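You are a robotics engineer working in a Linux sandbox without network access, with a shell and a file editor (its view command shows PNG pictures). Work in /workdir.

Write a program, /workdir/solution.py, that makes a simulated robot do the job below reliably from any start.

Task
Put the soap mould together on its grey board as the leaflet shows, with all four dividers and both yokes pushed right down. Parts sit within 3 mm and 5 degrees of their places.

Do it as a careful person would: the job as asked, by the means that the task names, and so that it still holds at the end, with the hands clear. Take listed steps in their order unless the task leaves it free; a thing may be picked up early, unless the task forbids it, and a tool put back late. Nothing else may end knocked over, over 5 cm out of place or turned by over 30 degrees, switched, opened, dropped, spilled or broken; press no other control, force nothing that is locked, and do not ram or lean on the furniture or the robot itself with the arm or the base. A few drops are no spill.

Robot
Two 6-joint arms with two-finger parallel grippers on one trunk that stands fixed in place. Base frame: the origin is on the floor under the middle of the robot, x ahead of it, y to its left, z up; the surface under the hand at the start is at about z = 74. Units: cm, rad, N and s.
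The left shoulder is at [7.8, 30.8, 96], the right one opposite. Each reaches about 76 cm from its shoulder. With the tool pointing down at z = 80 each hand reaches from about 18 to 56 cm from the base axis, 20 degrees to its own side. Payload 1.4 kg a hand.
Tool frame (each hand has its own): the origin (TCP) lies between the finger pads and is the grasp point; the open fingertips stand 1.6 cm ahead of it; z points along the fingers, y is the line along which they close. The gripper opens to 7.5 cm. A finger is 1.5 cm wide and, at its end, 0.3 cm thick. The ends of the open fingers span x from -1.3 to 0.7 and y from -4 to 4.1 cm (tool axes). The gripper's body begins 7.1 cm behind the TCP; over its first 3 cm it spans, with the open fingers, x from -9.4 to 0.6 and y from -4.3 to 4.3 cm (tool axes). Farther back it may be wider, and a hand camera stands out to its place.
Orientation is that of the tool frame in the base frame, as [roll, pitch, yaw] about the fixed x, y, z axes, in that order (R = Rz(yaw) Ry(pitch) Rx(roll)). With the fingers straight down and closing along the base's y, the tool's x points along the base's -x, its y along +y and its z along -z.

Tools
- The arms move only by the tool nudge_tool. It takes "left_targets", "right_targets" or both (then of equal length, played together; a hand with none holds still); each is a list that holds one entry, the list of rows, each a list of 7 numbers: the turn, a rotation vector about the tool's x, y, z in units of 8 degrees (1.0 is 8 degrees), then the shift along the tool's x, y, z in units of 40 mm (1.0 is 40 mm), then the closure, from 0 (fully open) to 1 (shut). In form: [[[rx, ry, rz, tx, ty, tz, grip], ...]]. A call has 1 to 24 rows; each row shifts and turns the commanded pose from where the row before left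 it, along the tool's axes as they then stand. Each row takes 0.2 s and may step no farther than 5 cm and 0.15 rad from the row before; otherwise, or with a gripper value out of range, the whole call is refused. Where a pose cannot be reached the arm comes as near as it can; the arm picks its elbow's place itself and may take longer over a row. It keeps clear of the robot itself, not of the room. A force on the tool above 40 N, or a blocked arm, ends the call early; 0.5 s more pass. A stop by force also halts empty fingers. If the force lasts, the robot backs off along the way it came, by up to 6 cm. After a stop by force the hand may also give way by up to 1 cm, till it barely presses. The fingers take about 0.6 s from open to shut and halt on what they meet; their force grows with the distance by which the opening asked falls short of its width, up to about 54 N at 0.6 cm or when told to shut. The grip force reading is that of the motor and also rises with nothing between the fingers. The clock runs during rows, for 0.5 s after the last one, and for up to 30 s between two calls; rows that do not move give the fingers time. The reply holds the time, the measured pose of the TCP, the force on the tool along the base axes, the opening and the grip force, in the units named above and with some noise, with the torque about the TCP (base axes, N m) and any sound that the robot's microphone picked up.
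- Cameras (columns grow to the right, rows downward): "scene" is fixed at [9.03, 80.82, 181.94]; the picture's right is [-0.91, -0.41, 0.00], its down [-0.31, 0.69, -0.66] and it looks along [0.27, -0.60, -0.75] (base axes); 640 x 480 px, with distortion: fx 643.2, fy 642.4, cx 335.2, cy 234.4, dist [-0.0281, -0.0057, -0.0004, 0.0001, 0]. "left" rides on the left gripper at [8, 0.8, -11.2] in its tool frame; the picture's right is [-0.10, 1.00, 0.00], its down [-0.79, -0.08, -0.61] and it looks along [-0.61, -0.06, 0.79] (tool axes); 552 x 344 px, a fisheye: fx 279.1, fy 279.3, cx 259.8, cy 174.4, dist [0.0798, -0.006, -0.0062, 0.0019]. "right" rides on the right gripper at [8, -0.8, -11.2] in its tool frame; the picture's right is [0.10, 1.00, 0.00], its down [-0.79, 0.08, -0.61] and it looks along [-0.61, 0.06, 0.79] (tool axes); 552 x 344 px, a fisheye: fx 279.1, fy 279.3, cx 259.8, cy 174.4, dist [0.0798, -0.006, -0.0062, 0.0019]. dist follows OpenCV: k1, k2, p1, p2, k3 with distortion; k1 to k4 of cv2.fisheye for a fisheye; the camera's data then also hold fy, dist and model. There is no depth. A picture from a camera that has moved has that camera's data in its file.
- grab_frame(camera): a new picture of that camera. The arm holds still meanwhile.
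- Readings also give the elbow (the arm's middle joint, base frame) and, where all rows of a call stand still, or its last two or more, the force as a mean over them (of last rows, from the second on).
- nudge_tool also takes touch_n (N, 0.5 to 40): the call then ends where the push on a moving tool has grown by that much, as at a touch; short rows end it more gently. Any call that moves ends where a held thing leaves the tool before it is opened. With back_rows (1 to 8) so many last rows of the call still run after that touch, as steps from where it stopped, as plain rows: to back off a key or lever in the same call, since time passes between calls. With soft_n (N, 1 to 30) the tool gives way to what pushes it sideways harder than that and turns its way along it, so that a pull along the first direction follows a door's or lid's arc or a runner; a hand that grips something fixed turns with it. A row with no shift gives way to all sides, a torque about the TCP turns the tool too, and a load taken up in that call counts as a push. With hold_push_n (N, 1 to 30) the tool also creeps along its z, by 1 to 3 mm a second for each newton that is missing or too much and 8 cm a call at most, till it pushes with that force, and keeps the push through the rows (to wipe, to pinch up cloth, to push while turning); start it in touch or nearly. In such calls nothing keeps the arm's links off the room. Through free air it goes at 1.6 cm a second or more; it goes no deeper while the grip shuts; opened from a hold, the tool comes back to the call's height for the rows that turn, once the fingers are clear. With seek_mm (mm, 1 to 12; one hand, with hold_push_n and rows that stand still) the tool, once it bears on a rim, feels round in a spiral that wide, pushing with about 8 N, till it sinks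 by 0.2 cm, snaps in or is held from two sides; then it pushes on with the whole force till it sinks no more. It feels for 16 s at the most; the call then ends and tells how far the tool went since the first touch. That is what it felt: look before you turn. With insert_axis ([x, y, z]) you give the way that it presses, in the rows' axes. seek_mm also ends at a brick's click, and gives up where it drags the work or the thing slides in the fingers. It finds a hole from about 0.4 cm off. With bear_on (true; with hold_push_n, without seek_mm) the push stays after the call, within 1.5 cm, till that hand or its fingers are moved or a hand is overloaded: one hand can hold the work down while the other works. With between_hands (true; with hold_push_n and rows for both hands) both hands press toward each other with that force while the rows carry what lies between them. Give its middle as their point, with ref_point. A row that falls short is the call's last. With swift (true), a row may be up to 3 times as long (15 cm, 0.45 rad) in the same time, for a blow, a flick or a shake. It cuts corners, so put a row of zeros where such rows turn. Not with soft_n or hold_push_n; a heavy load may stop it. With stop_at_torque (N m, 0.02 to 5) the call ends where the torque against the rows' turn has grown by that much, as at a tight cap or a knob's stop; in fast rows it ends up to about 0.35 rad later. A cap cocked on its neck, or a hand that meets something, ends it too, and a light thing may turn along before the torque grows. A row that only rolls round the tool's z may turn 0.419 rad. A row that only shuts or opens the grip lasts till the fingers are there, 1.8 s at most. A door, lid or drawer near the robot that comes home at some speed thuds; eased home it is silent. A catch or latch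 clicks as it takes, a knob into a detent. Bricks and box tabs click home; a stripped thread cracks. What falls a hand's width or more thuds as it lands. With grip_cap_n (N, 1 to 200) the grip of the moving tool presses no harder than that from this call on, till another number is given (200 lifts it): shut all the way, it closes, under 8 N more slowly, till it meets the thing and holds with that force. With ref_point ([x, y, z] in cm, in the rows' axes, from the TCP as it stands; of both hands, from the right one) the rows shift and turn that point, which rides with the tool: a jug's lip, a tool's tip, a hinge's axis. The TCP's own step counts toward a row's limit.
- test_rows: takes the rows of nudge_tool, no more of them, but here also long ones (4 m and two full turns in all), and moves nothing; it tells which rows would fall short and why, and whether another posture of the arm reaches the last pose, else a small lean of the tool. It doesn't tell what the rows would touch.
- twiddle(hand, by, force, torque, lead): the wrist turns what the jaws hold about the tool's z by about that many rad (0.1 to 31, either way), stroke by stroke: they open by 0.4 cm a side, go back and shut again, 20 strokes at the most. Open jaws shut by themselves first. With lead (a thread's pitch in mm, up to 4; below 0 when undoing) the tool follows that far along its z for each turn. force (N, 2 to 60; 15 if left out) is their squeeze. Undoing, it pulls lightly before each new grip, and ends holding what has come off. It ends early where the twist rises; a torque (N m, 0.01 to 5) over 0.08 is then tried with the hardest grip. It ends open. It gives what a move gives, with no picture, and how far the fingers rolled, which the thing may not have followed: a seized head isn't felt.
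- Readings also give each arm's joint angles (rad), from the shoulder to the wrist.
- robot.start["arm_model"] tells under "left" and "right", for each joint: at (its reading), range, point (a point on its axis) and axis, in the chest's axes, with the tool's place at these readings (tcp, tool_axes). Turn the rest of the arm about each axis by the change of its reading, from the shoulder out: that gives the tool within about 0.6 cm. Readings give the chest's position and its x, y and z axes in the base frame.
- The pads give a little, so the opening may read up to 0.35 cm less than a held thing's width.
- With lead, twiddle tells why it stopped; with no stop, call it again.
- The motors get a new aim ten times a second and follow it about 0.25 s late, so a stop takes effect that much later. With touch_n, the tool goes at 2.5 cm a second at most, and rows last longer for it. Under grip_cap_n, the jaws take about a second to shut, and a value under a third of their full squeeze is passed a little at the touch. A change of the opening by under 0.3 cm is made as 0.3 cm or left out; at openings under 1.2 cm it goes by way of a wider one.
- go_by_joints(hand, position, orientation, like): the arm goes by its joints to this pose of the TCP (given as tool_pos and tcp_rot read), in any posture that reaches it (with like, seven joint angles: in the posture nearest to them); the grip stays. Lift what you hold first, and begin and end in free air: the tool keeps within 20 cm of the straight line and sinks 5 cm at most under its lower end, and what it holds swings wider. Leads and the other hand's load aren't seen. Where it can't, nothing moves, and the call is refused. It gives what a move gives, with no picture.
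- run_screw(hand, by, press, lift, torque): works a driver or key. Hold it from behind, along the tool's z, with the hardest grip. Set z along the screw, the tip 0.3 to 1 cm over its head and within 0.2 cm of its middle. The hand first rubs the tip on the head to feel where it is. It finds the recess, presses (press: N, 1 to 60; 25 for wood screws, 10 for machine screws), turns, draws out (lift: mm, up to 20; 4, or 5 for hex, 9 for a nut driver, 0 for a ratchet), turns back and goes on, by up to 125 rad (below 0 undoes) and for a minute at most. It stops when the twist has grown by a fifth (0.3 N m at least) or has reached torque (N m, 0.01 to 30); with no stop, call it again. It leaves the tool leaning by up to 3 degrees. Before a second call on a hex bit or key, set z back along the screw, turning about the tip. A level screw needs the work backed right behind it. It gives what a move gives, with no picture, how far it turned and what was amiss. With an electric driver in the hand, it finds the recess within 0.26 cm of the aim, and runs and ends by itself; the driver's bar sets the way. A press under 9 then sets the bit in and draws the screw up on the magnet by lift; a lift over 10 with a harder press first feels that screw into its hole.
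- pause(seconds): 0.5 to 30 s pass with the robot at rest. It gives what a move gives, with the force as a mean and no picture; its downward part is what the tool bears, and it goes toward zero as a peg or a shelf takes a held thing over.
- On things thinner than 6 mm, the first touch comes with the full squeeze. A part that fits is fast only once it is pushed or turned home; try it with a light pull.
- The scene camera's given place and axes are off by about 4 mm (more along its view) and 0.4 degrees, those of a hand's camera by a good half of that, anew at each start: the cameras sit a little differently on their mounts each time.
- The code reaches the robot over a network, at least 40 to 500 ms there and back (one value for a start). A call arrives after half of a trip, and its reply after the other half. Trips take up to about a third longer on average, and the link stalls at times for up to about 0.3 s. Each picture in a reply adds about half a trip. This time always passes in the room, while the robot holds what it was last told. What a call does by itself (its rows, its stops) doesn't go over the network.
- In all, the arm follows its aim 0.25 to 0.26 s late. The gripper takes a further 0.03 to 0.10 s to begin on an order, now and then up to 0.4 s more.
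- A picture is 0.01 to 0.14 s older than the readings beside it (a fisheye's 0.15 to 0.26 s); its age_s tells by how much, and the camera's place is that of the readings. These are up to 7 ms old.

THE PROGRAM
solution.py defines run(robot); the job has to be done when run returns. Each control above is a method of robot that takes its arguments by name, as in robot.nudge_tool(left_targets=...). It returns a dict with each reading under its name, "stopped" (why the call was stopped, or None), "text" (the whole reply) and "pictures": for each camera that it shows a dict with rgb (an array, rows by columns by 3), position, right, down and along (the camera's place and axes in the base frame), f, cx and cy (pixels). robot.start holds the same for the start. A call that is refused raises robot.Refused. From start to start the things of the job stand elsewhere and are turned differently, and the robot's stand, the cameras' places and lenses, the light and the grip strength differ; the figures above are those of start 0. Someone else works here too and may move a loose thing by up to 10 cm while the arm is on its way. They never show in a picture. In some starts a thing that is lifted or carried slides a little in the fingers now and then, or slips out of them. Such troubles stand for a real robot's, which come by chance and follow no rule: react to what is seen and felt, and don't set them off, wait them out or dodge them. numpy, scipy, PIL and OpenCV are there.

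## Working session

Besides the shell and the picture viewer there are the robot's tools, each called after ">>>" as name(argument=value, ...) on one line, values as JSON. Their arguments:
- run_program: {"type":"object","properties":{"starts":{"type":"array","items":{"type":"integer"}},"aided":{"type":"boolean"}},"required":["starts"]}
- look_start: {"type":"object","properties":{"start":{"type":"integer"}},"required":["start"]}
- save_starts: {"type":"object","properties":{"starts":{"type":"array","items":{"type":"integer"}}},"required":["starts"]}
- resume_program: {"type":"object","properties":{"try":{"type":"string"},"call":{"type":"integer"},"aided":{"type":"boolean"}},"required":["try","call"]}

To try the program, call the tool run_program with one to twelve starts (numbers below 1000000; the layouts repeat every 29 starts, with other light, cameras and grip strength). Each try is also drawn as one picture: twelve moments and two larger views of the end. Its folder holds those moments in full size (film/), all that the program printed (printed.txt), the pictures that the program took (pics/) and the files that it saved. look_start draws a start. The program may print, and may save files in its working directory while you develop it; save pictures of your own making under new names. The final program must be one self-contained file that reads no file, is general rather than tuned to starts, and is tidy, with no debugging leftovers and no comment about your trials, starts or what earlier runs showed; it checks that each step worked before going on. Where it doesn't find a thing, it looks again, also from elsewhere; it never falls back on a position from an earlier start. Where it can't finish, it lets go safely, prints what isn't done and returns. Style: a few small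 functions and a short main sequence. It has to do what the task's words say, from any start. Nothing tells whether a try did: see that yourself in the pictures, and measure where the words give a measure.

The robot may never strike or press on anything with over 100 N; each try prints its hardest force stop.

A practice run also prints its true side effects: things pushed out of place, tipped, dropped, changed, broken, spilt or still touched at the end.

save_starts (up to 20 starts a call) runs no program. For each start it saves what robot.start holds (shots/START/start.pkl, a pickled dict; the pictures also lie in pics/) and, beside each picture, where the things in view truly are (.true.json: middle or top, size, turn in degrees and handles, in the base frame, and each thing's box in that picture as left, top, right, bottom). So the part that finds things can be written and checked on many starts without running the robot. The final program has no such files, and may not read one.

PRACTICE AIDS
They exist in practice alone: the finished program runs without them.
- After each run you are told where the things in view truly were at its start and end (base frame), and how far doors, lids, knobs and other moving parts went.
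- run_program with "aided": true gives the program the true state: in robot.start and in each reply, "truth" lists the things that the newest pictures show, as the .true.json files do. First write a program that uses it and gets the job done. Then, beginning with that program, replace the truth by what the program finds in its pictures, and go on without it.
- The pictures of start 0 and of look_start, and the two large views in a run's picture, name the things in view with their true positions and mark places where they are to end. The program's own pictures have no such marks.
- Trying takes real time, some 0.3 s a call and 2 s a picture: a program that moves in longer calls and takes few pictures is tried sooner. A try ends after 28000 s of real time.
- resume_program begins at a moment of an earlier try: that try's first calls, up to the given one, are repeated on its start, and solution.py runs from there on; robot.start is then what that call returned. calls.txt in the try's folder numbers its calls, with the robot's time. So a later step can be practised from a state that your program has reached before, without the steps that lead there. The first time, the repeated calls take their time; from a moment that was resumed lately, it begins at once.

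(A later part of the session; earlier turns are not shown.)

>>> run_program(starts=[11], aided=true)

```text
start 11: the program ran to its end; ended at 137 s after 100 calls; force stops 0; side effects: none; picture: runs/006_start11/film.png
truly, at the start (base frame, cm): mould side middle [34.4, 16.1, 76.8], turned 169.0 degrees; mould end middle [26.2, -33.8, 76.7], turned -3.0 degrees; yoke middle [31.4, 35.6, 75.5], turned -102.0 degrees; mould side middle [31.0, 25.3, 76.8], turned 179.0 degrees; mould end middle [32.5, -34.5, 76.7], turned -13.0 degrees; yoke middle [21.0, -5.4, 75.5], turned -25.0 degrees; long divider middle [42.0, -23.3, 76.9], turned 0.0 degrees; cross divider middle [42.0, -27.1, 76.9], turned -90.0 degrees; cross divider middle [42.0, -30.9, 76.9], turned -90.0 degrees; cross divider middle [42.0, -34.7, 76.9], turned -90.0 degrees; leaflet middle [57.6, 0.0, 88.7], turned -90.0 degrees; scent can middle [48.7, 43.0, 83.0], turned -90.0 degrees; green coupling middle [30.7, 48.9, 74.9], turned 180.0 degrees; blue coupling middle [35.3, 48.9, 74.9], turned -180.0 degrees
truly, at the end (base frame, cm): mould side middle [34.4, 16.1, 76.8], turned 169.0 degrees; mould end middle [26.2, -33.8, 76.7], turned -3.0 degrees; yoke middle [31.4, 35.6, 75.5], turned -102.0 degrees; mould side middle [31.0, 25.3, 76.8], turned 179.0 degrees; mould end middle [32.5, -34.5, 76.7], turned -13.0 degrees; yoke middle [21.0, -5.4, 75.5], turned -25.0 degrees; long divider middle [42.0, -23.3, 76.9], turned 0.0 degrees; cross divider middle [42.0, -27.1, 76.9], turned -90.0 degrees; cross divider middle [42.0, -30.9, 76.9], turned -90.0 degrees; cross divider middle [42.0, -34.7, 76.9], turned -90.0 degrees; leaflet middle [57.6, 0.0, 88.7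], turned -90.0 degrees; red coupling middle [20.7, 48.9, 74.9], turned 180.0 degrees; yellow coupling middle [25.7, 48.9, 74.9], turned 180.0 degrees; green coupling middle [30.7, 48.9, 74.9], turned 180.0 degrees; blue coupling middle [35.3, 48.9, 74.9], turned -180.0 degrees; scent can middle [48.7, 43.0, 83.0], turned -90.0 degrees
8.1, -2.8]
right cmd [ 32 -20  95] dp [ 0.17  0.04 -0.22] dq [ 0.32  0.35  0.23 -0.65 -0.75 -0.49] None [3.8, 1.9, 1.1]
right cmd [ 37.18 -30.64  87.32] dp [-0.5  -0.15  0.08] dq [-0.03 -0.77  0.77  0.36 -0.51 -0.06] None [-4.7, 0.9, -0.9]
right cmd [ 40.06 -20.18  85.4 ] dp [-0.12 -0.1   0.18] dq [-0.38 -1.07  1.1  -0.86  0.57  0.47] None [-3.5, -1.1, -1.1]
right cmd [ 41.03 -34.18  85.4 ] dp [-1.43  1.11  0.02] dq [ 1.49 -0.29  0.41  2.19 -0.21 -5.45] None [-1.1, 8.9, 3.0]
right cmd [ 30.73 -34.4   84.48] dp [-0.08  0.18 -0.24] dq [ 0.1   0.78 -0.21  0.22  0.55  0.5 ] None [2.9, 0.5, 0.4]
right cmd [ 25.94 -35.33  84.48] dp [-0.18  0.07 -0.13] dq [-0.13  0.5  -0.13  0.29  0.32 -0.56] None [3.0, -1.3, 0.5]
right cmd [19.73 -5.4  82.48] dp [-0.43 -0.29  0.  ] dq [-0.03 -0.69  1.09 -0.19  0.63 -0.07] None [-0.2, -2.1, 0.9]
right cmd [20.21 -8.34 81.65] dp [-0.85  1.46  0.28] dq [ -1.48  11.09 -14.3   16.87  -3.79 -44.82] None [2.5, 1.2, 0.4]
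right cmd [ 25 -30 100] dp [-8.79  6.82 -2.11] dq [ 17.63  -7.73  13.74   6.69   0.59 -47.37] None [2.1, 0.9, -0.4]
left cmd [28.45 23.   93.77] dp [-0.03  0.31  0.4 ] dq [ 0.37 -0.7  -0.24  0.58  0.3  -0.74] None [-1.4, 0.7, -0.1]
left cmd [32.61 29.3  90.48] dp [-0.16  0.   -0.08] dq [-0.21  0.46 -0.26  0.56  0.3   0.29] None [2.1, -1.9, -1.8]
left cmd [21.19 18.34 83.59] dp [-0.12 -0.02 -0.02] dq [ 0.34  0.5  -0.24  0.34 -0.79 -0.55] None [2.7, 0.1, 0.0]
left cmd [41.95 27.25 83.19] dp [-0.05  0.05  0.13] dq [-0.17 -0.76  0.84 -0.77  0.52  0.15] None [-3.2, -1.3, 0.1]
left cmd [41.28 22.86 83.19] dp [-0.11  0.07  0.19] dq [ 0.44 -0.64  0.5  -0.26 -0.78 -0.73] None [-4.7, 1.1, -0.3]
left cmd [21.95 27.25 83.19] dp [-0.06  0.07  0.08] dq [-0.36  0.24 -0.37  0.49  0.58  0.63] None [2.8, -1.2, 0.3]
left cmd [21.28 22.86 83.19] dp [0.33 4.34 0.07] dq [  14.94   -4.86    3.18   -7.12  -27.91 -171.32] None [1.3, 1.0, -0.2]
left cmd [30.06 31.62 80.44] dp [-8.46 -4.42  2.81] dq [  -3.37  -24.21   11.62    9.63  -43.41 -152.14] None [0.9, 0.9, -0.1]
left cmd [ 30   8 100] dp [ -8.4   19.2  -16.75] dq [  27.48  -36.74   76.11  -44.12  -13.46 -103.48] None [1.3, 0.2, 0.5]
right cmd [ 30 -20  98] dp [-5.41  2.1  -3.94] dq [  3.68  -0.02  11.75   0.6    1.09 -33.92] None [-2.3, -0.9, -0.3]
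right cmd [ 32.64  -1.68 108.04] dp [ 5.41 -1.3  -7.5 ] dq [ -1.58   5.52   8.37 -15.59 -17.32 -28.72] None [-3.9, -0.9, -1.5]
left cmd [ 30   8 100] dp [ -8.42  19.2  -16.75] dq [ 37.43 -36.2   75.35 -43.9  -13.46 -23.43] None [0.7, 0.7, 0.5]
```

```bash
cd /workdir; head -24 runs/006_start11/printed.txt | cut -c1-150; ls runs/006_start11 runs/006_start11/pics | tr '\n' ' '; python3 - <<'E'
import pickle
L=pickle.load(open('/workdir/runs/006_start11/log.pkl','rb'))
n=0
for e in L:
    if e[0]=='go':
        t=e[3]['text']
        extra=[l for l in t.split('\n') if not l.startswith(('left_','right_','t:','chest'))]
        if len(extra)>1: print(e[1],e[2].round(2),extra)
E
```

```text
left cmd [ 25  35 100] dp [ 0.44  0.08 -0.08] dq [ 0.05  0.4  -0.27 -0.75 -0.11 -0.01] None [2.7, -1.4, 1.5]
right cmd [32.22 -2.28 94.46] dp [ 0.15 -0.19  0.2 ] dq [-0.1  -1.19  1.21 -1.04 -0.55  0.24] None [-0.2, -0.7, 0.5]
['stopped', 'text', 'taken', 'truth', 'pictures']
right cmd [36.04 -8.31 89.06] dp [-0.06 -0.   -0.35] dq [ 0.35  1.22 -0.91  0.87 -0.76 -0.53] None [3.0, 3.4, 0.4]
right cmd [32.19 -1.8  85.9 ] dp [-0.04 -0.15  0.38] dq [-0.34 -0.55 -0.04  0.56  0.6   0.46] None [0.1, -2.3, 0.9]
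right cmd [ 37.93 -14.02  81.95] dp [-0.23 -0.23 -0.5 ] dq [ 0.02  1.07 -0.31  0.57 -0.37 -0.12] None [2.8, 2.2, -0.7]
right cmd [ 35.73 -10.81  81.16] dp [-0.05 -0.14 -0.14] dq [-0.33  0.34 -0.14  0.25  0.51  0.58] None [2.3, 0.1, -1.2]
right cmd [ 43.98 -11.41  81.16] dp [0.07 0.13 0.38] dq [ 0.3  -0.76  0.4  -0.43 -0.5  -0.27] None [0.3, 0.8, 0.3]
right cmd [ 31.98 -11.41  81.16] dp [ 0.06 -0.04 -0.31] dq [-0.33  1.09 -0.77  0.58  0.51  0.62] None [3.2, 2.4, -0.8]
right cmd [31.9   4.81 81.16] dp [0.02 0.1  0.42] dq [-0.08 -0.92  0.62 -0.54  0.43  0.25] None [-3.3, -6.6, -0.1]
right cmd [ 32 -10  95] dp [ 0.1   0.44 -0.16] dq [ 0.33  0.57 -0.24 -0.64  0.41  0.59] None [2.0, 2.9, 1.2]
right cmd [ 49.25 -10.46  85.4 ] dp [0.   0.34 0.7 ] dq [ 0.15 -0.93 -0.18  0.47  0.52 -0.34] None [-2.3, -2.1, 2.1]
right cmd [ 52.97 -10.46  96.8 ] dp [-0.32  0.18 -1.16] dq [ 0.24  0.77  0.85 -0.34  0.25 -0.52] None [-1.0, -0.9, -3.2]
right cmd [49.25 -0.46 85.4 ] dp [-0.12 -0.31  0.22] dq [-0.27 -0.69  0.38  0.53  0.43  0.49] None [0.6, 0.1, 0.3]
right cmd [52.97 -0.46 96.8 ] dp [-0.37  0.22 -1.25] dq [ 0.29  0.67  1.08 -0.54  0.34 -0.58] None [0.5, 1.4, -2.5]
right cmd [49.25  9.54 85.4 ] dp [ 0.04 -0.09  0.65] dq [-0.22 -1.09  0.64 -0.16  0.52  0.11] None [-4.9, -7.0, 0.6]
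right cmd [52.97  9.54 96.8 ] dp [-0.17  0.23  0.58] dq [ 0.12 -0.87  0.51 -0.32  0.49 -0.56] None [-6.9, -8.1, -2.8]
right cmd [ 32 -20  95] dp [ 0.17  0.04 -0.22] dq [ 0.32  0.35  0.23 -0.65 -0.75 -0.49] None [3.8, 1.9, 1.1]
right cmd [ 37.18 -30.64  87.32] dp [-0.5  -0.15  0.08] dq [-0.03 -0.77  0.77  0.36 -0.51 -0.06] None [-4.7, 0.9, -0.9]
right cmd [ 40.06 -20.18  85.4 ] dp [-0.12 -0.1   0.18] dq [-0.38 -1.07  1.1  -0.86  0.57  0.47] None [-3.5, -1.1, -1.1]
right cmd [ 41.03 -34.18  85.4 ] dp [-1.43  1.11  0.02] dq [ 1.49 -0.29  0.41  2.19 -0.21 -5.45] None [-1.1, 8.9, 3.0]
right cmd [ 30.73 -34.4   84.48] dp [-0.08  0.18 -0.24] dq [ 0.1   0.78 -0.21  0.22  0.55  0.5 ] None [2.9, 0.5, 0.4]
right cmd [ 25.94 -35.33  84.48] dp [-0.18  0.07 -0.13] dq [-0.13  0.5  -0.13  0.29  0.32 -0.56] None [3.0, -1.3, 0.5]
right cmd [19.73 -5.4  82.48] dp [-0.43 -0.29  0.  ] dq [-0.03 -0.69  1.09 -0.19  0.63 -0.07] None [-0.2, -2.1, 0.9]
runs/006_start11: calls.txt film film.png log.pkl pics printed.txt solution.py  runs/006_start11/pics: 000_left.json 000_left.png 000_right.json 000_right.png 000_scene.json 000_scene.png 005_right.json 005_right.png 009_right.json 009_right.png 012_right.json 012_right.png 016_right.json 016_right.png 020_right.json 020_right.png 023_right.json 023_right.png 027_right.json 027_right.png 031_right.json 031_right.png 036_right.json 036_right.png 039_right.json 039_right.png 043_right.json 043_right.png 046_right.json 046_right.png 050_right.json 050_right.png 053_right.json 053_right.png 058_right.json 058_right.png 062_right.json 062_right.png 066_right.json 066_right.png 070_right.json 070_right.png 073_right.json 073_right.png 077_right.json 077_right.png 080_right.json 080_right.png 085_left.json 085_left.png 089_left.json 089_left.png 093_left.json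 093_left.png 096_left.json 096_left.png 101_left.json 101_left.png 106_left.json 106_left.png 110_left.json 110_left.png 114_left.json 114_left.png 118_right.json 118_right.png 121_right.json 121_right.png right [0.98 0.04 2.49 0.27 0.08 0.23] ["right hand out of reach, approached as far as the arm can: row 5 (row 5: the arm would meet the robot's body; short by 0.2 cm and 0.087 rad)", "right joints allow a turn about the tool's z of: [0.698, 0.0]"]
right [ 0.   -0.14  1.88  1.41 -0.    0.  ] ['right hand out of reach, approached as far as the arm can: row 10 (row 10: joint 4 at its end (1 is at the shoulder); short by 1.5 cm and 0.052 rad)', "right joints allow a turn about the tool's z of: [0.0, -2.094]"]
left [-0.44 -0.21  2.61  0.81  0.25  1.85] ["left hand out of reach, approached as far as the arm can: row 1 (row 1: the arm would meet the robot's body; short by 0.4 cm and 0.105 rad)", "left joints allow a turn about the tool's z of: [0.0, -1.047]"]
left [-0.12  0.13  2.47  0.52  0.52  1.51] ["left hand out of reach, approached as far as the arm can: row 1 (row 1: the arm would meet the robot's body; short by 2.4 cm and 0.052 rad)", "left joints allow a turn about the tool's z of: [0.0, -1.047]"]
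left [-0.66  0.34  1.34  1.46 -0.    0.66] ["left hand out of reach, approached as far as the arm can: row 1 (row 1: the arm would meet the robot's body; short by 2.4 cm and 0.105 rad)", "left joints allow a turn about the tool's z of: [0.0, -1.047]"]
left [-0.83  0.33  1.35  1.45 -0.   -0.74] ["left hand out of reach, approached as far as the arm can: row 1 (row 1: the arm would meet the robot's body; short by 0.3 cm and 0.105 rad)", "left joints allow a turn about the tool's z of: [0.0, -1.047]"]
```

```bash
cd /workdir; cat > tmp/mont.py <<'E'
import sys,cv2,numpy as np,glob
run=sys.argv[1]; sc=float(sys.argv[2]); cols=int(sys.argv[3]); ids=sys.argv[4:]
ims=[]
for i in ids:
    crop=None
    if ':' in i: i,c=i.split(':'); crop=list(map(int,c.split(',')))
    f=sorted(glob.glob(f'/workdir/runs/{run}*/pics/{int(i):03d}_*.png'))[0]
    im=cv2.imread(f)
    if crop: im=im[crop[1]:crop[3],crop[0]:crop[2]]
    im=np.clip(255*(im/255.)**.75,0,255).astype(np.uint8)
    im=cv2.resize(im,None,fx=sc,fy=sc,interpolation=cv2.INTER_CUBIC); cv2.putText(im,i,(5,25),0,.8,(0,255,255),2); ims.append(im)
H=max(i.shape[0] for i in ims);W=max(i.shape[1] for i in ims)
ims=[cv2.copyMakeBorder(i,0,H-i.shape[0],0,W-i.shape[1],0) for i in ims]
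while len(ims)%cols: ims.append(ims[0]*0)
cv2.imwrite('/workdir/tmp/a.png',np.vstack([np.hstack(ims[i:i+cols]) for i in range(0,len(ims),cols)]))
E
python3 tmp/mont.py 006 1.6 2 5 9 16 23 27 31
```

```text
(no output)
```

View /workdir/tmp/a.png

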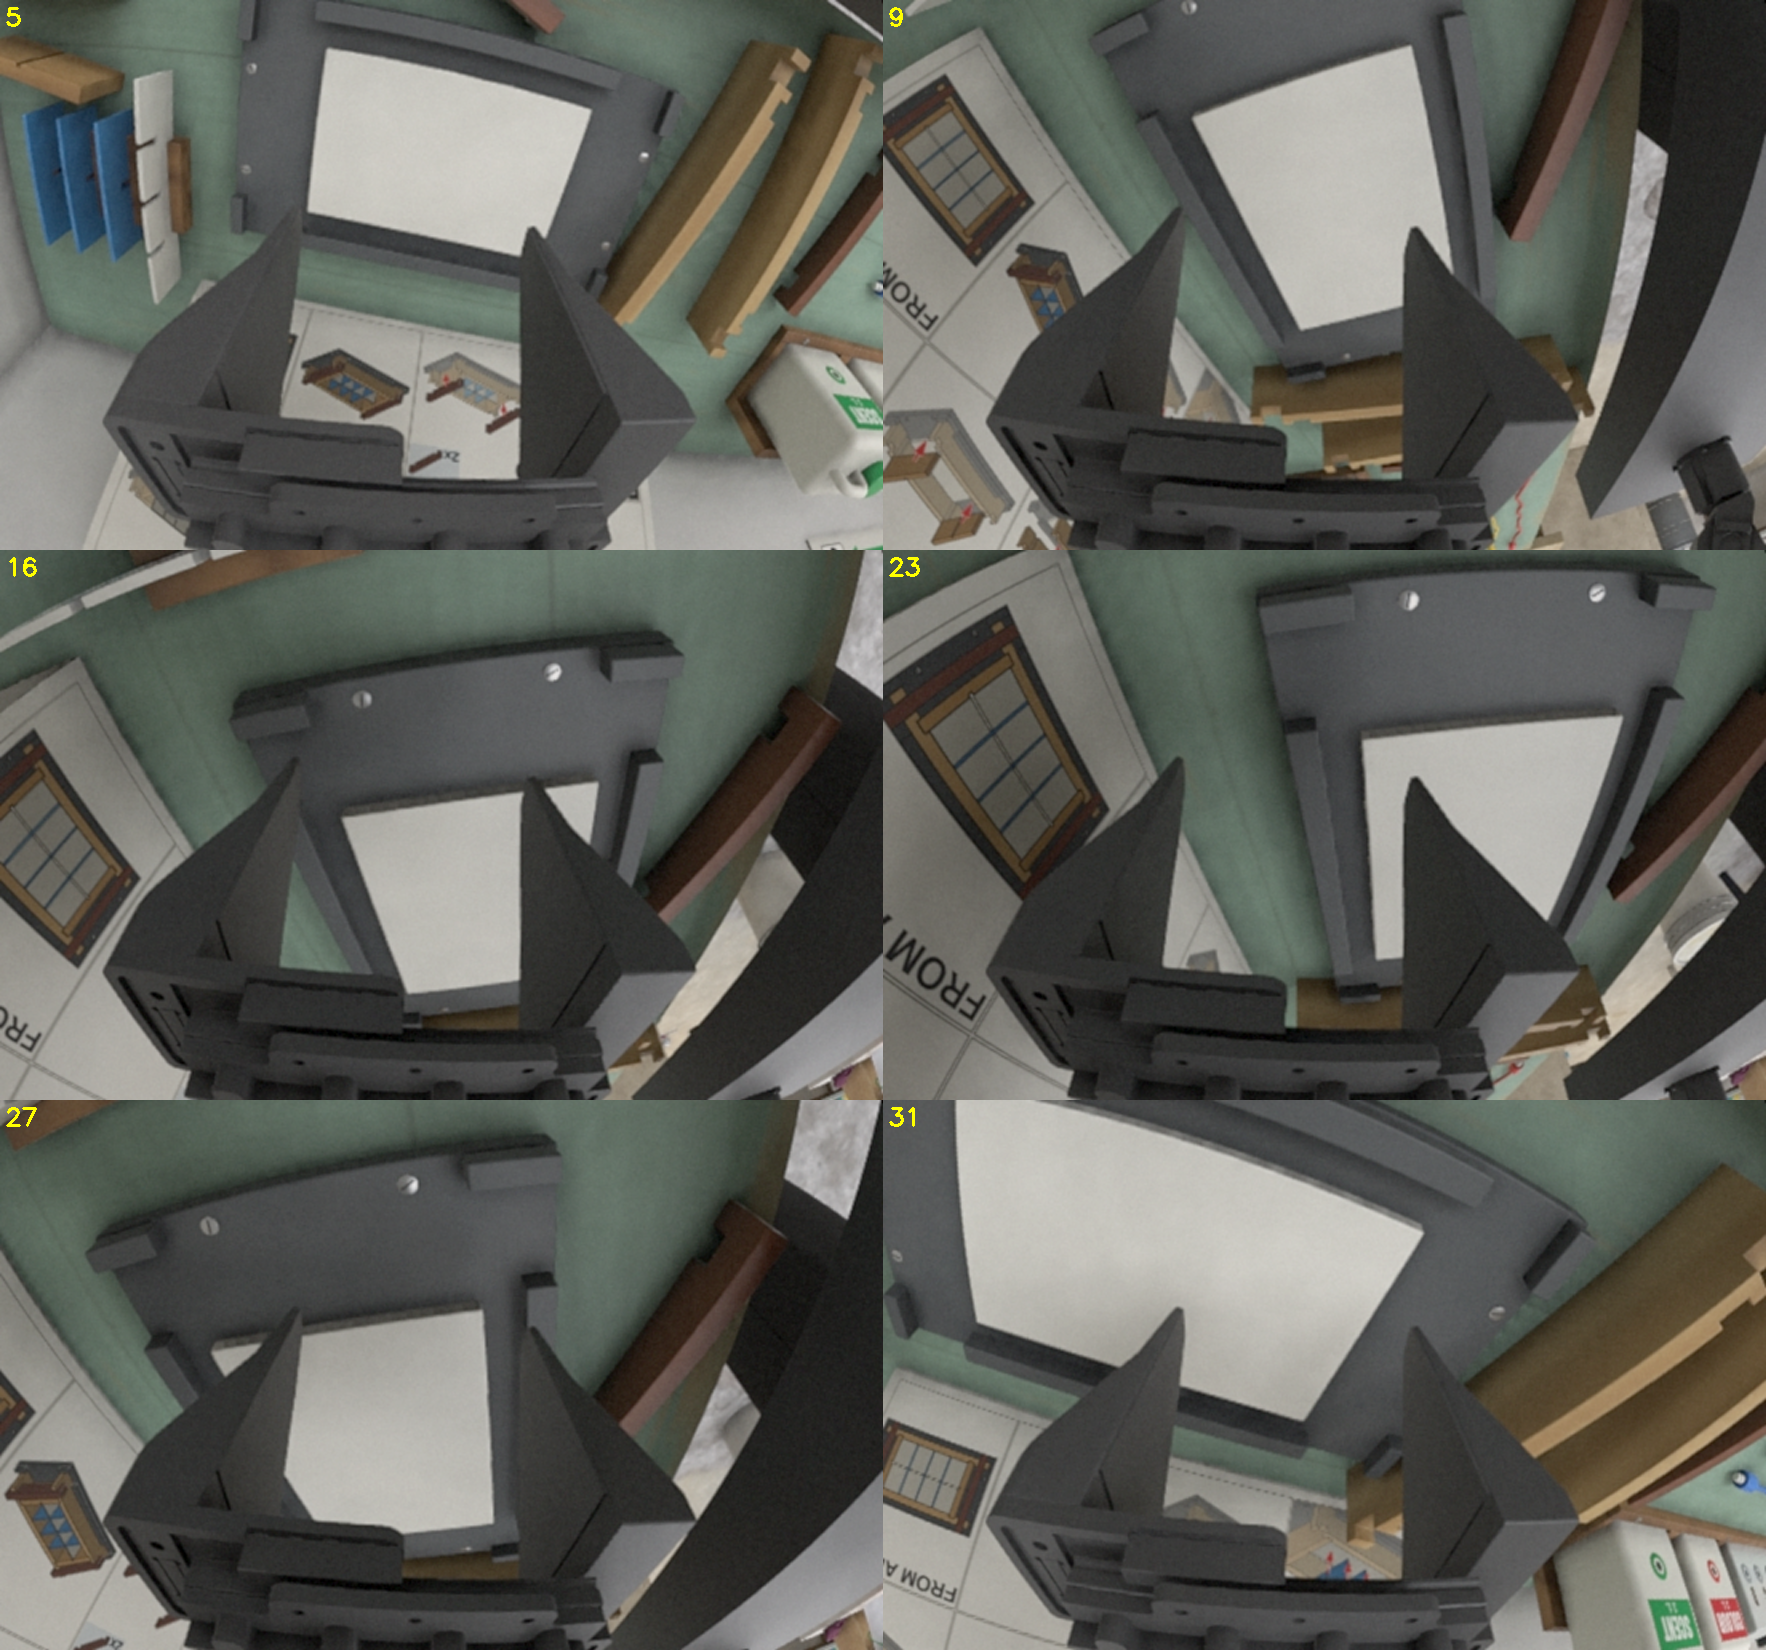

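```bash
cd /workdir; python3 tmp/mont.py 006 1.6 2 36 39 43 46 50 53; python3 -c "
import cv2; im=cv2.imread('/workdir/tmp/a.png'); cv2.imwrite('/workdir/tmp/b.png',im[::-1,::-1])"; python3 tmp/mont.py 006 1.6 2 58 62 66 70 77 93 96 101
```

```text
(no output)
```

View /workdir/tmp/b.png

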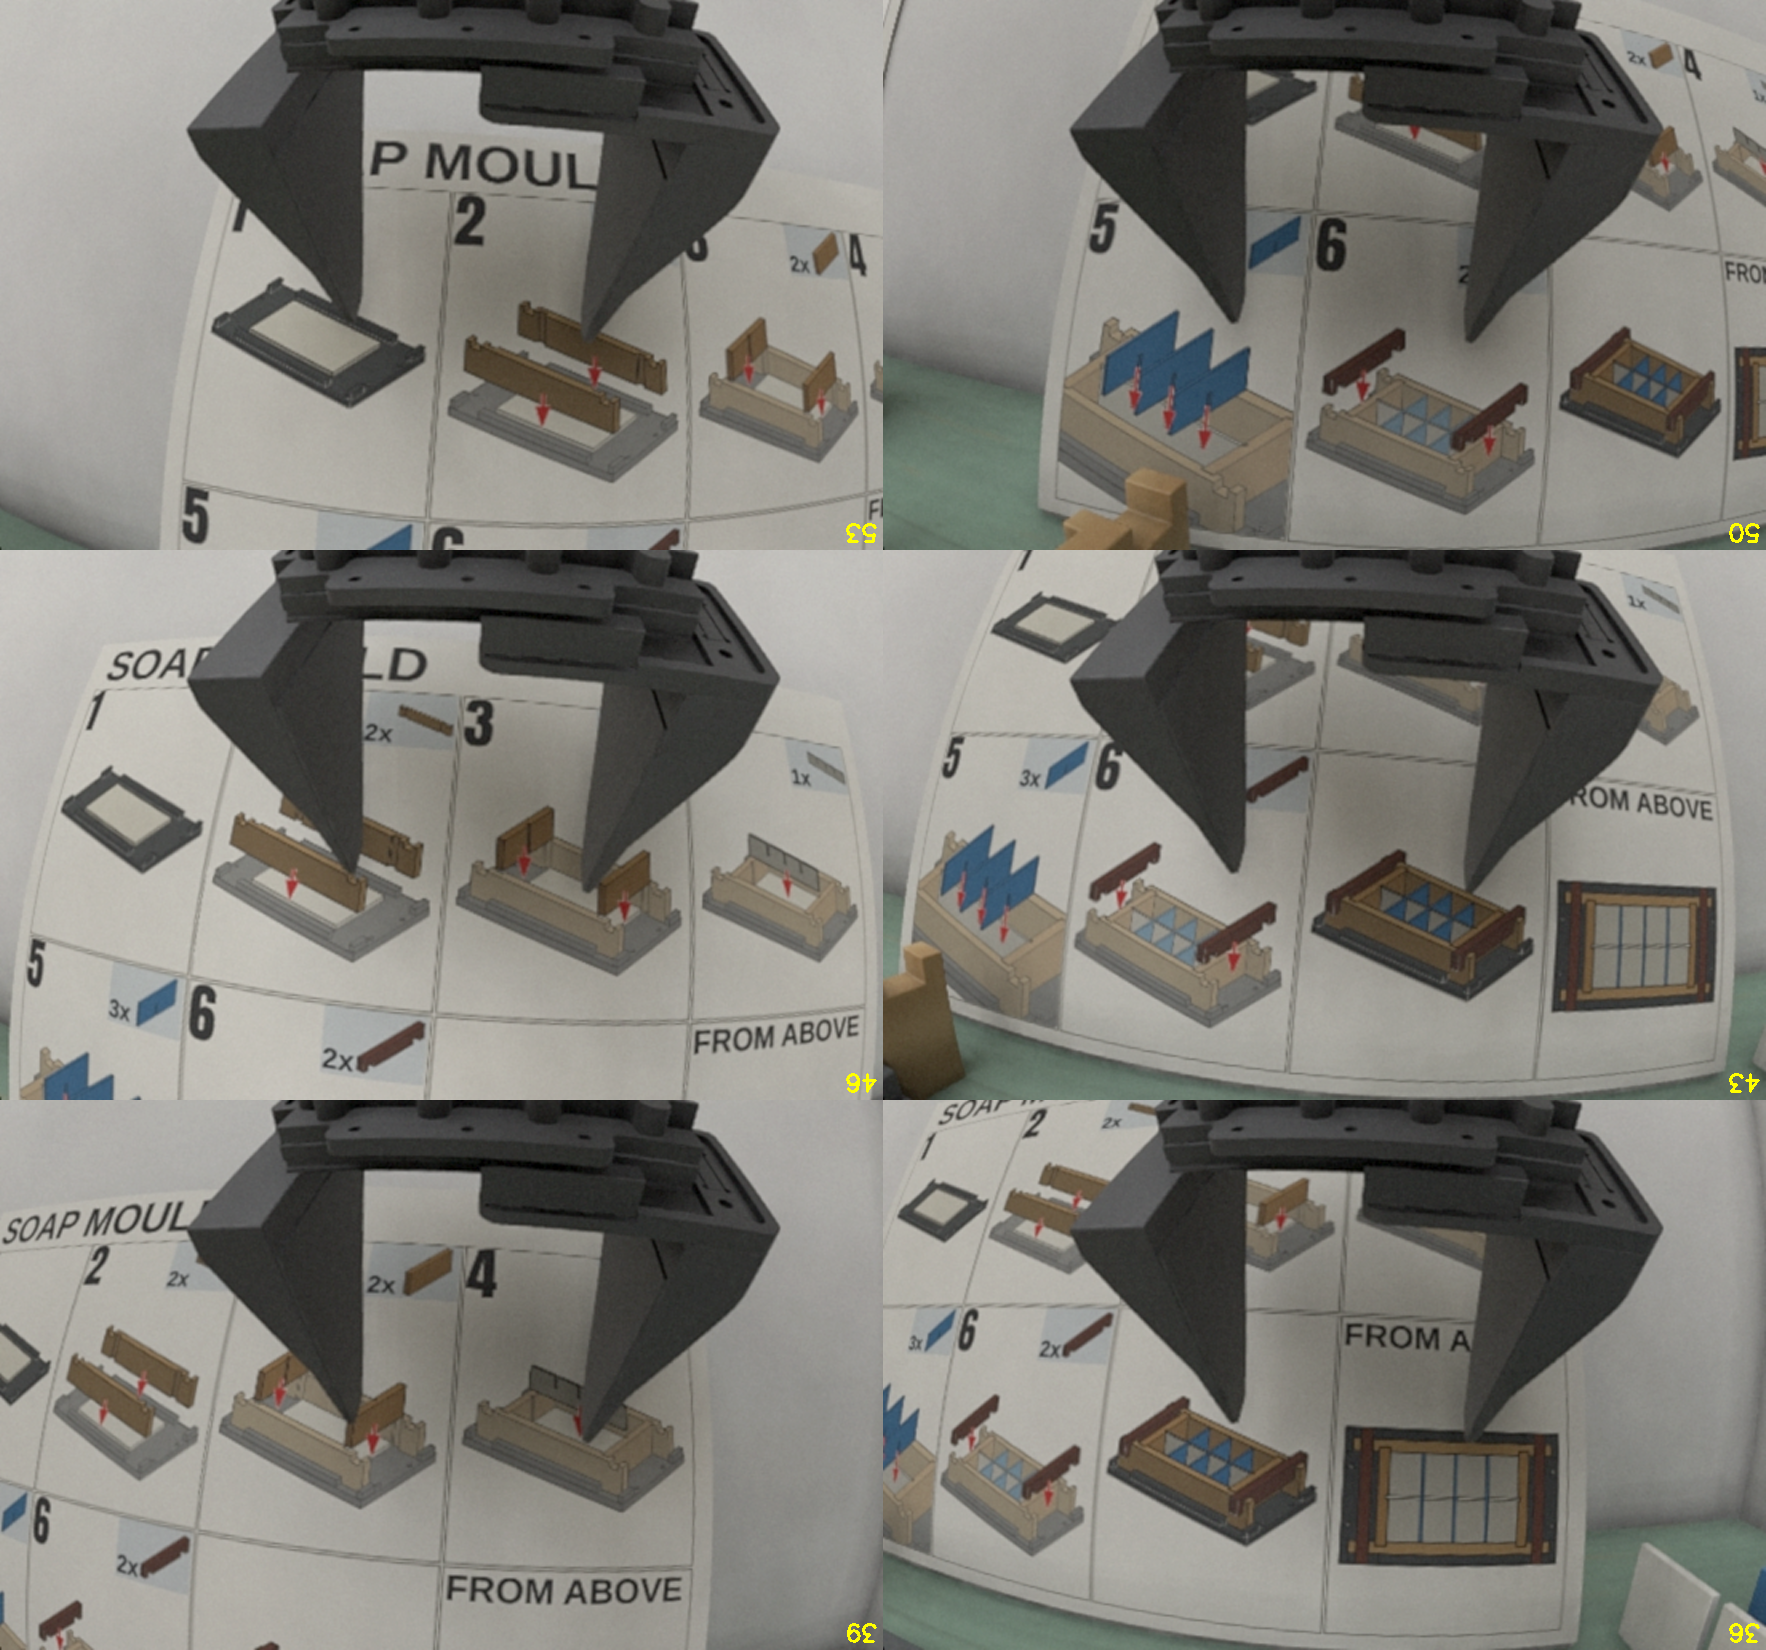

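View /workdir/tmp/a.png

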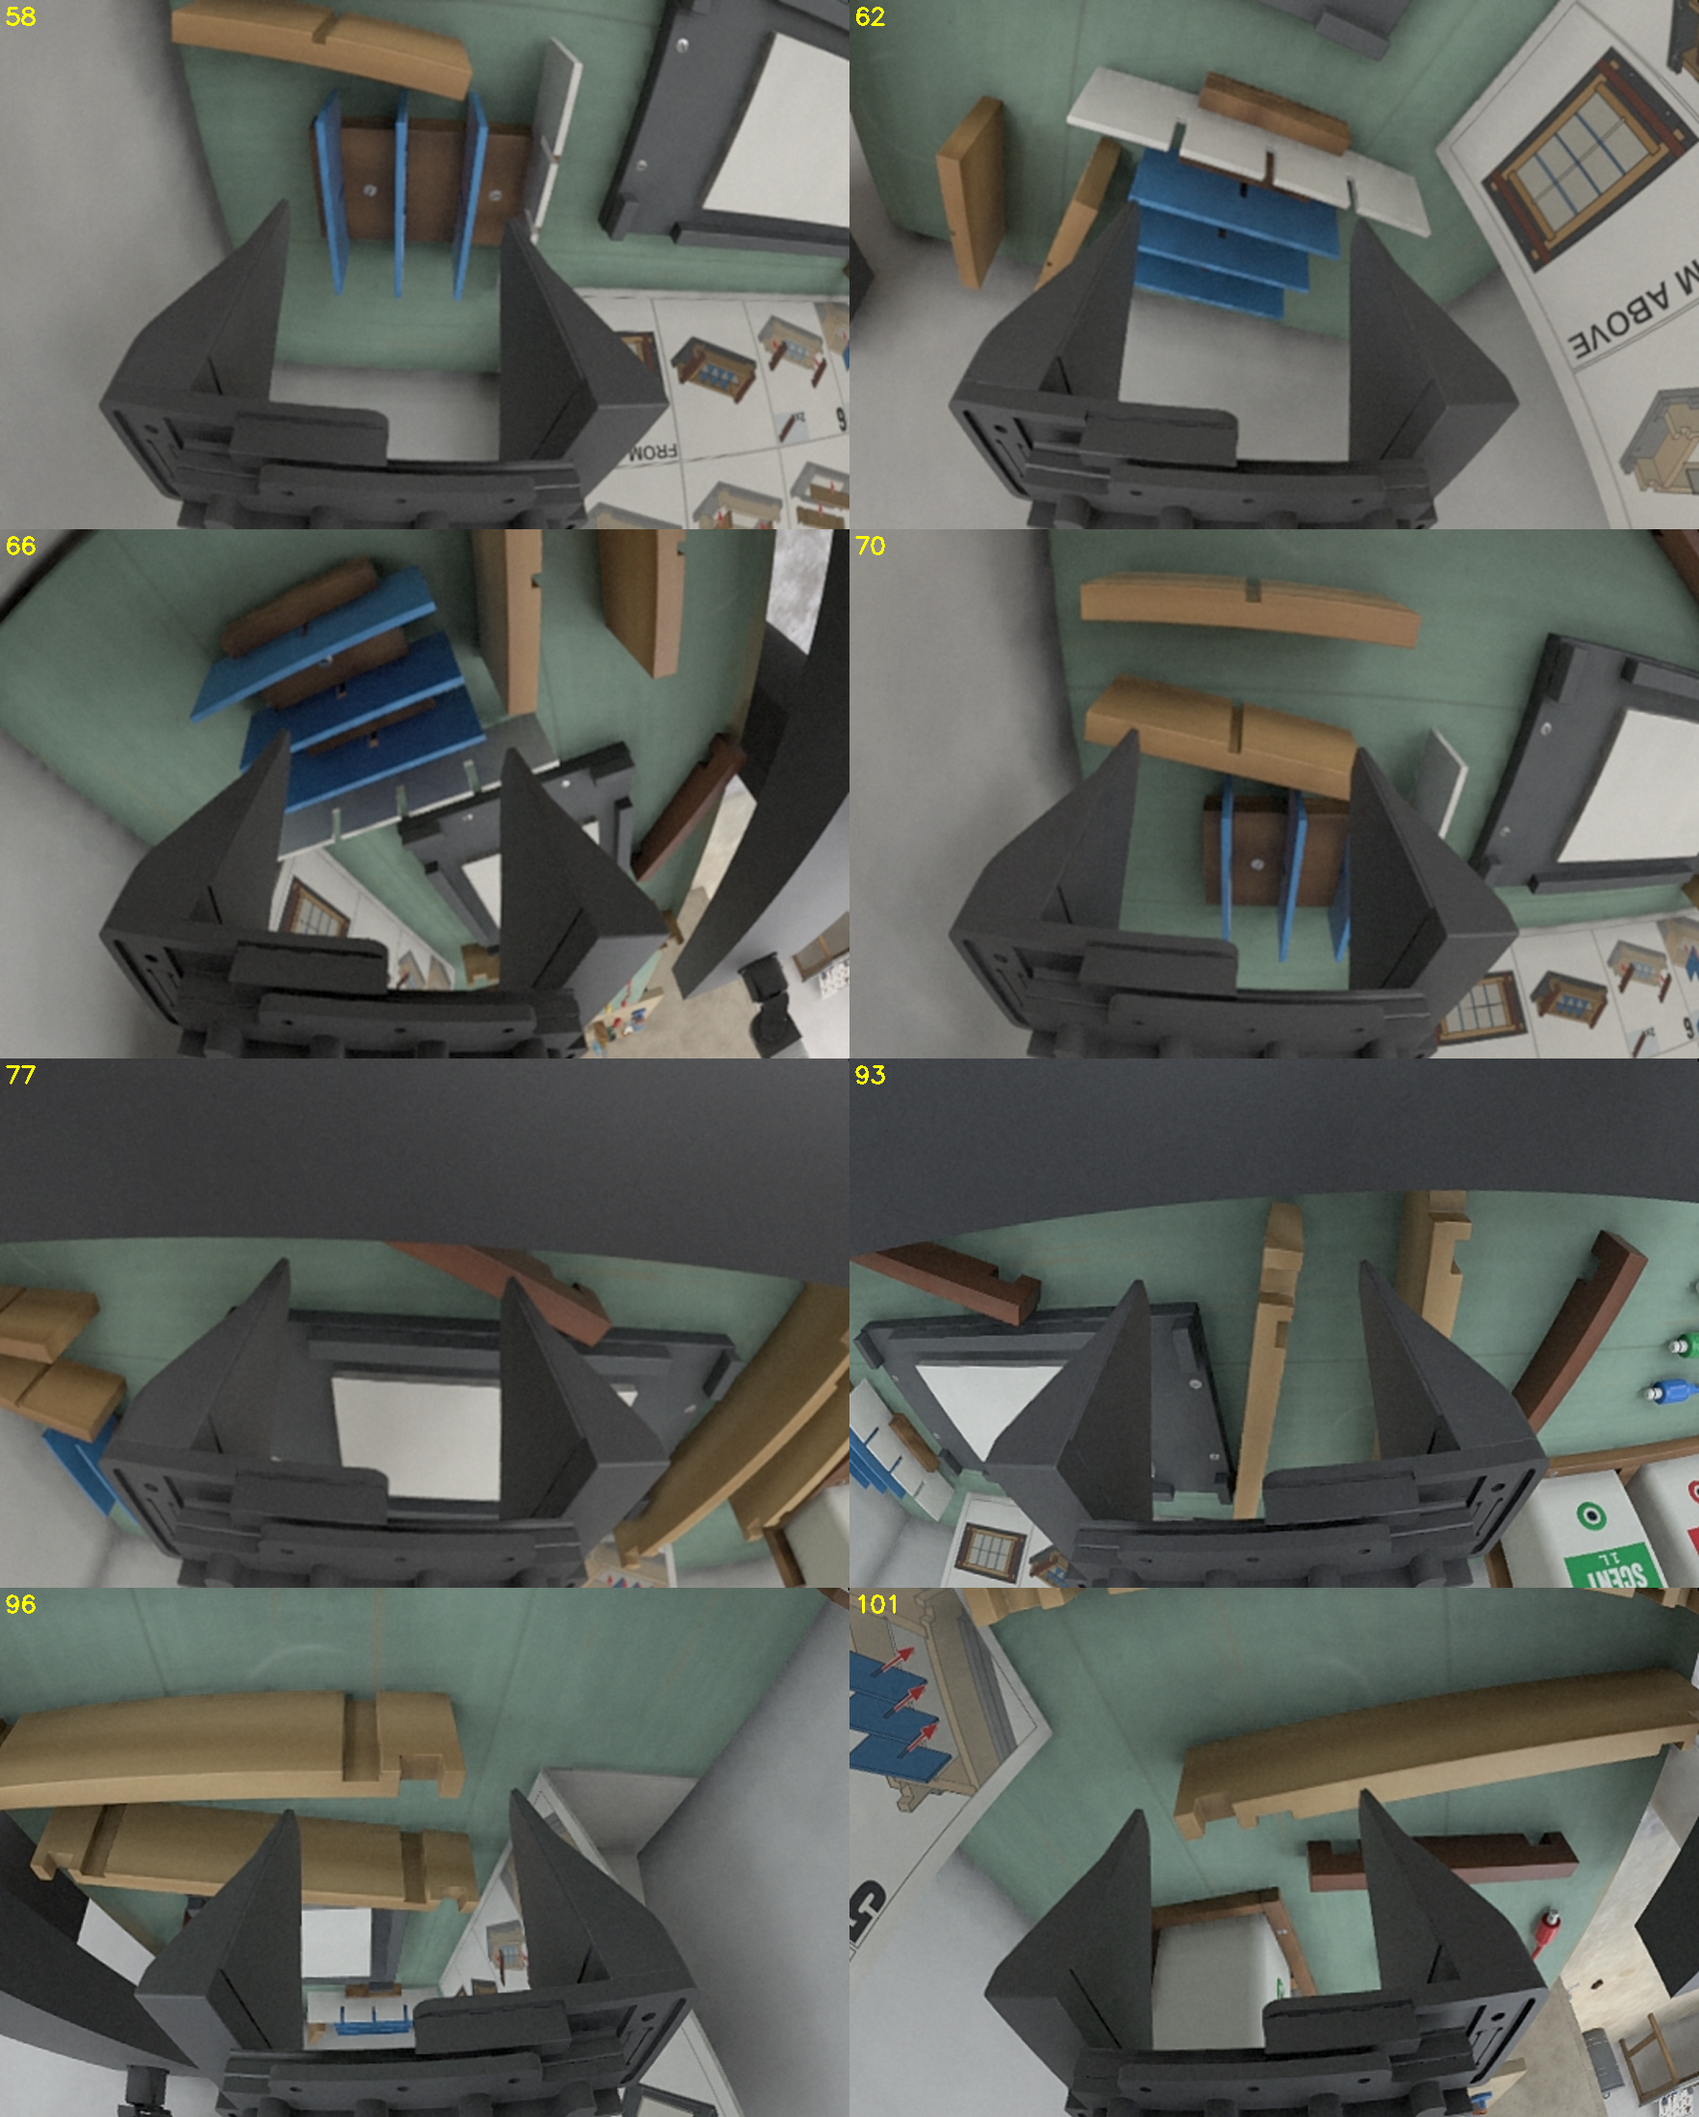

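```bash
cd /workdir; cat > src/devv.py <<'E'
import numpy as np, cv2, json, glob, pickle
from scipy.spatial.transform import Rotation as Rot
from scipy.optimize import least_squares
np.set_printoptions(precision=3, suppress=True, linewidth=170)
FX,FY,CX,CY=279.1,279.3,259.8,174.4
KD=[0.0798,-0.006,-0.0062,0.0019]
def proj(P,K=None):
    fx,fy,cx,cy,k1,k2,k3,k4=K if K is not None else (FX,FY,CX,CY,*KD)
    r=np.hypot(P[...,0],P[...,1])+1e-12; t=np.arctan2(r,P[...,2]); s=t*t
    d=t*(1+s*(k1+s*(k2+s*(k3+s*k4))))/r
    return np.stack([fx*d*P[...,0]+cx,fy*d*P[...,1]+cy],-1)
def rays(uv):
    uv=np.asarray(uv,float); x=(uv[...,0]-CX)/FX; y=(uv[...,1]-CY)/FY; d=np.hypot(x,y)+1e-12; t=d.copy()
    for _ in range(12):
        s=t*t; t=d/(1+s*(KD[0]+s*(KD[1]+s*(KD[2]+s*KD[3]))))
    return np.stack([np.sin(t)*x/d,np.sin(t)*y/d,np.cos(t)],-1)
def mk(R,p):
    T=np.eye(4);T[:3,:3]=R;T[:3,3]=p;return T
def ap(T,P): return P@T[:3,:3].T+T[:3,3]
inv=np.linalg.inv
def ex(v): return mk(Rot.from_rotvec(v[3:]).as_matrix(),v[:3])
def load(run,i):
    f=sorted(glob.glob(f'/workdir/runs/{run}*/pics/{int(i):03d}_*.png'))[0]
    j=json.load(open(f[:-4]+'.json'))
    R=Rot.from_matrix(np.array([j['right'],j['down'],j['along']]).T).as_matrix()
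    return cv2.imread(f),mk(R,j['position']),f.split('_')[-1][:-4]
E
python3 - <<'E'
exec(open('/workdir/src/devv.py').read())
im,T,h=load('006',5)
pl=np.array([[327,48],[591,108],[541,259],[308,212]])/1.6
def res(x):
    C=T@ex(x[:6]); b=x[6]
    P=np.array([[-b,-9,1.2],[-b,9,1.2],[b,9,1.2],[b,-9,1.2]])+[36,0,74]
    r=(proj(ap(inv(C),P))-pl); r[2]*=.1
    return r.ravel()
s=least_squares(res,[0,0,0,0,0,0,6]);print(s.x,s.fun)
C=T@ex(s.x[:6])
X,Y=np.meshgrid(np.arange(-12,12,1/45),np.arange(-18,18,1/45),indexing='ij')
uv=proj(ap(inv(C),np.stack([X+36,Y,X*0+75.2],-1))).astype(np.float32)
o=cv2.remap(im,uv[...,0],uv[...,1],cv2.INTER_CUBIC); o=np.clip(255*(o/255.)**.6,0,255).astype(np.uint8)
for i in range(-17,18):
    cv2.line(o,((i+18)*45,0),((i+18)*45,12),(0,255,255));cv2.line(o,((i+18)*45,530),((i+18)*45,550),(0,0,255))
    if abs(i)<12: cv2.line(o,(800,(i+12)*45),(820,(i+12)*45),(0,0,255))
cv2.imwrite('/workdir/tmp/a.png',o[::1,::1])
E
```

```text
[ 1.789  1.938  2.194  0.052 -0.095  0.036  5.987] [ 0.018  0.032  0.023 -0.024 -0.18  -0.002 -0.025 -0.008]
```

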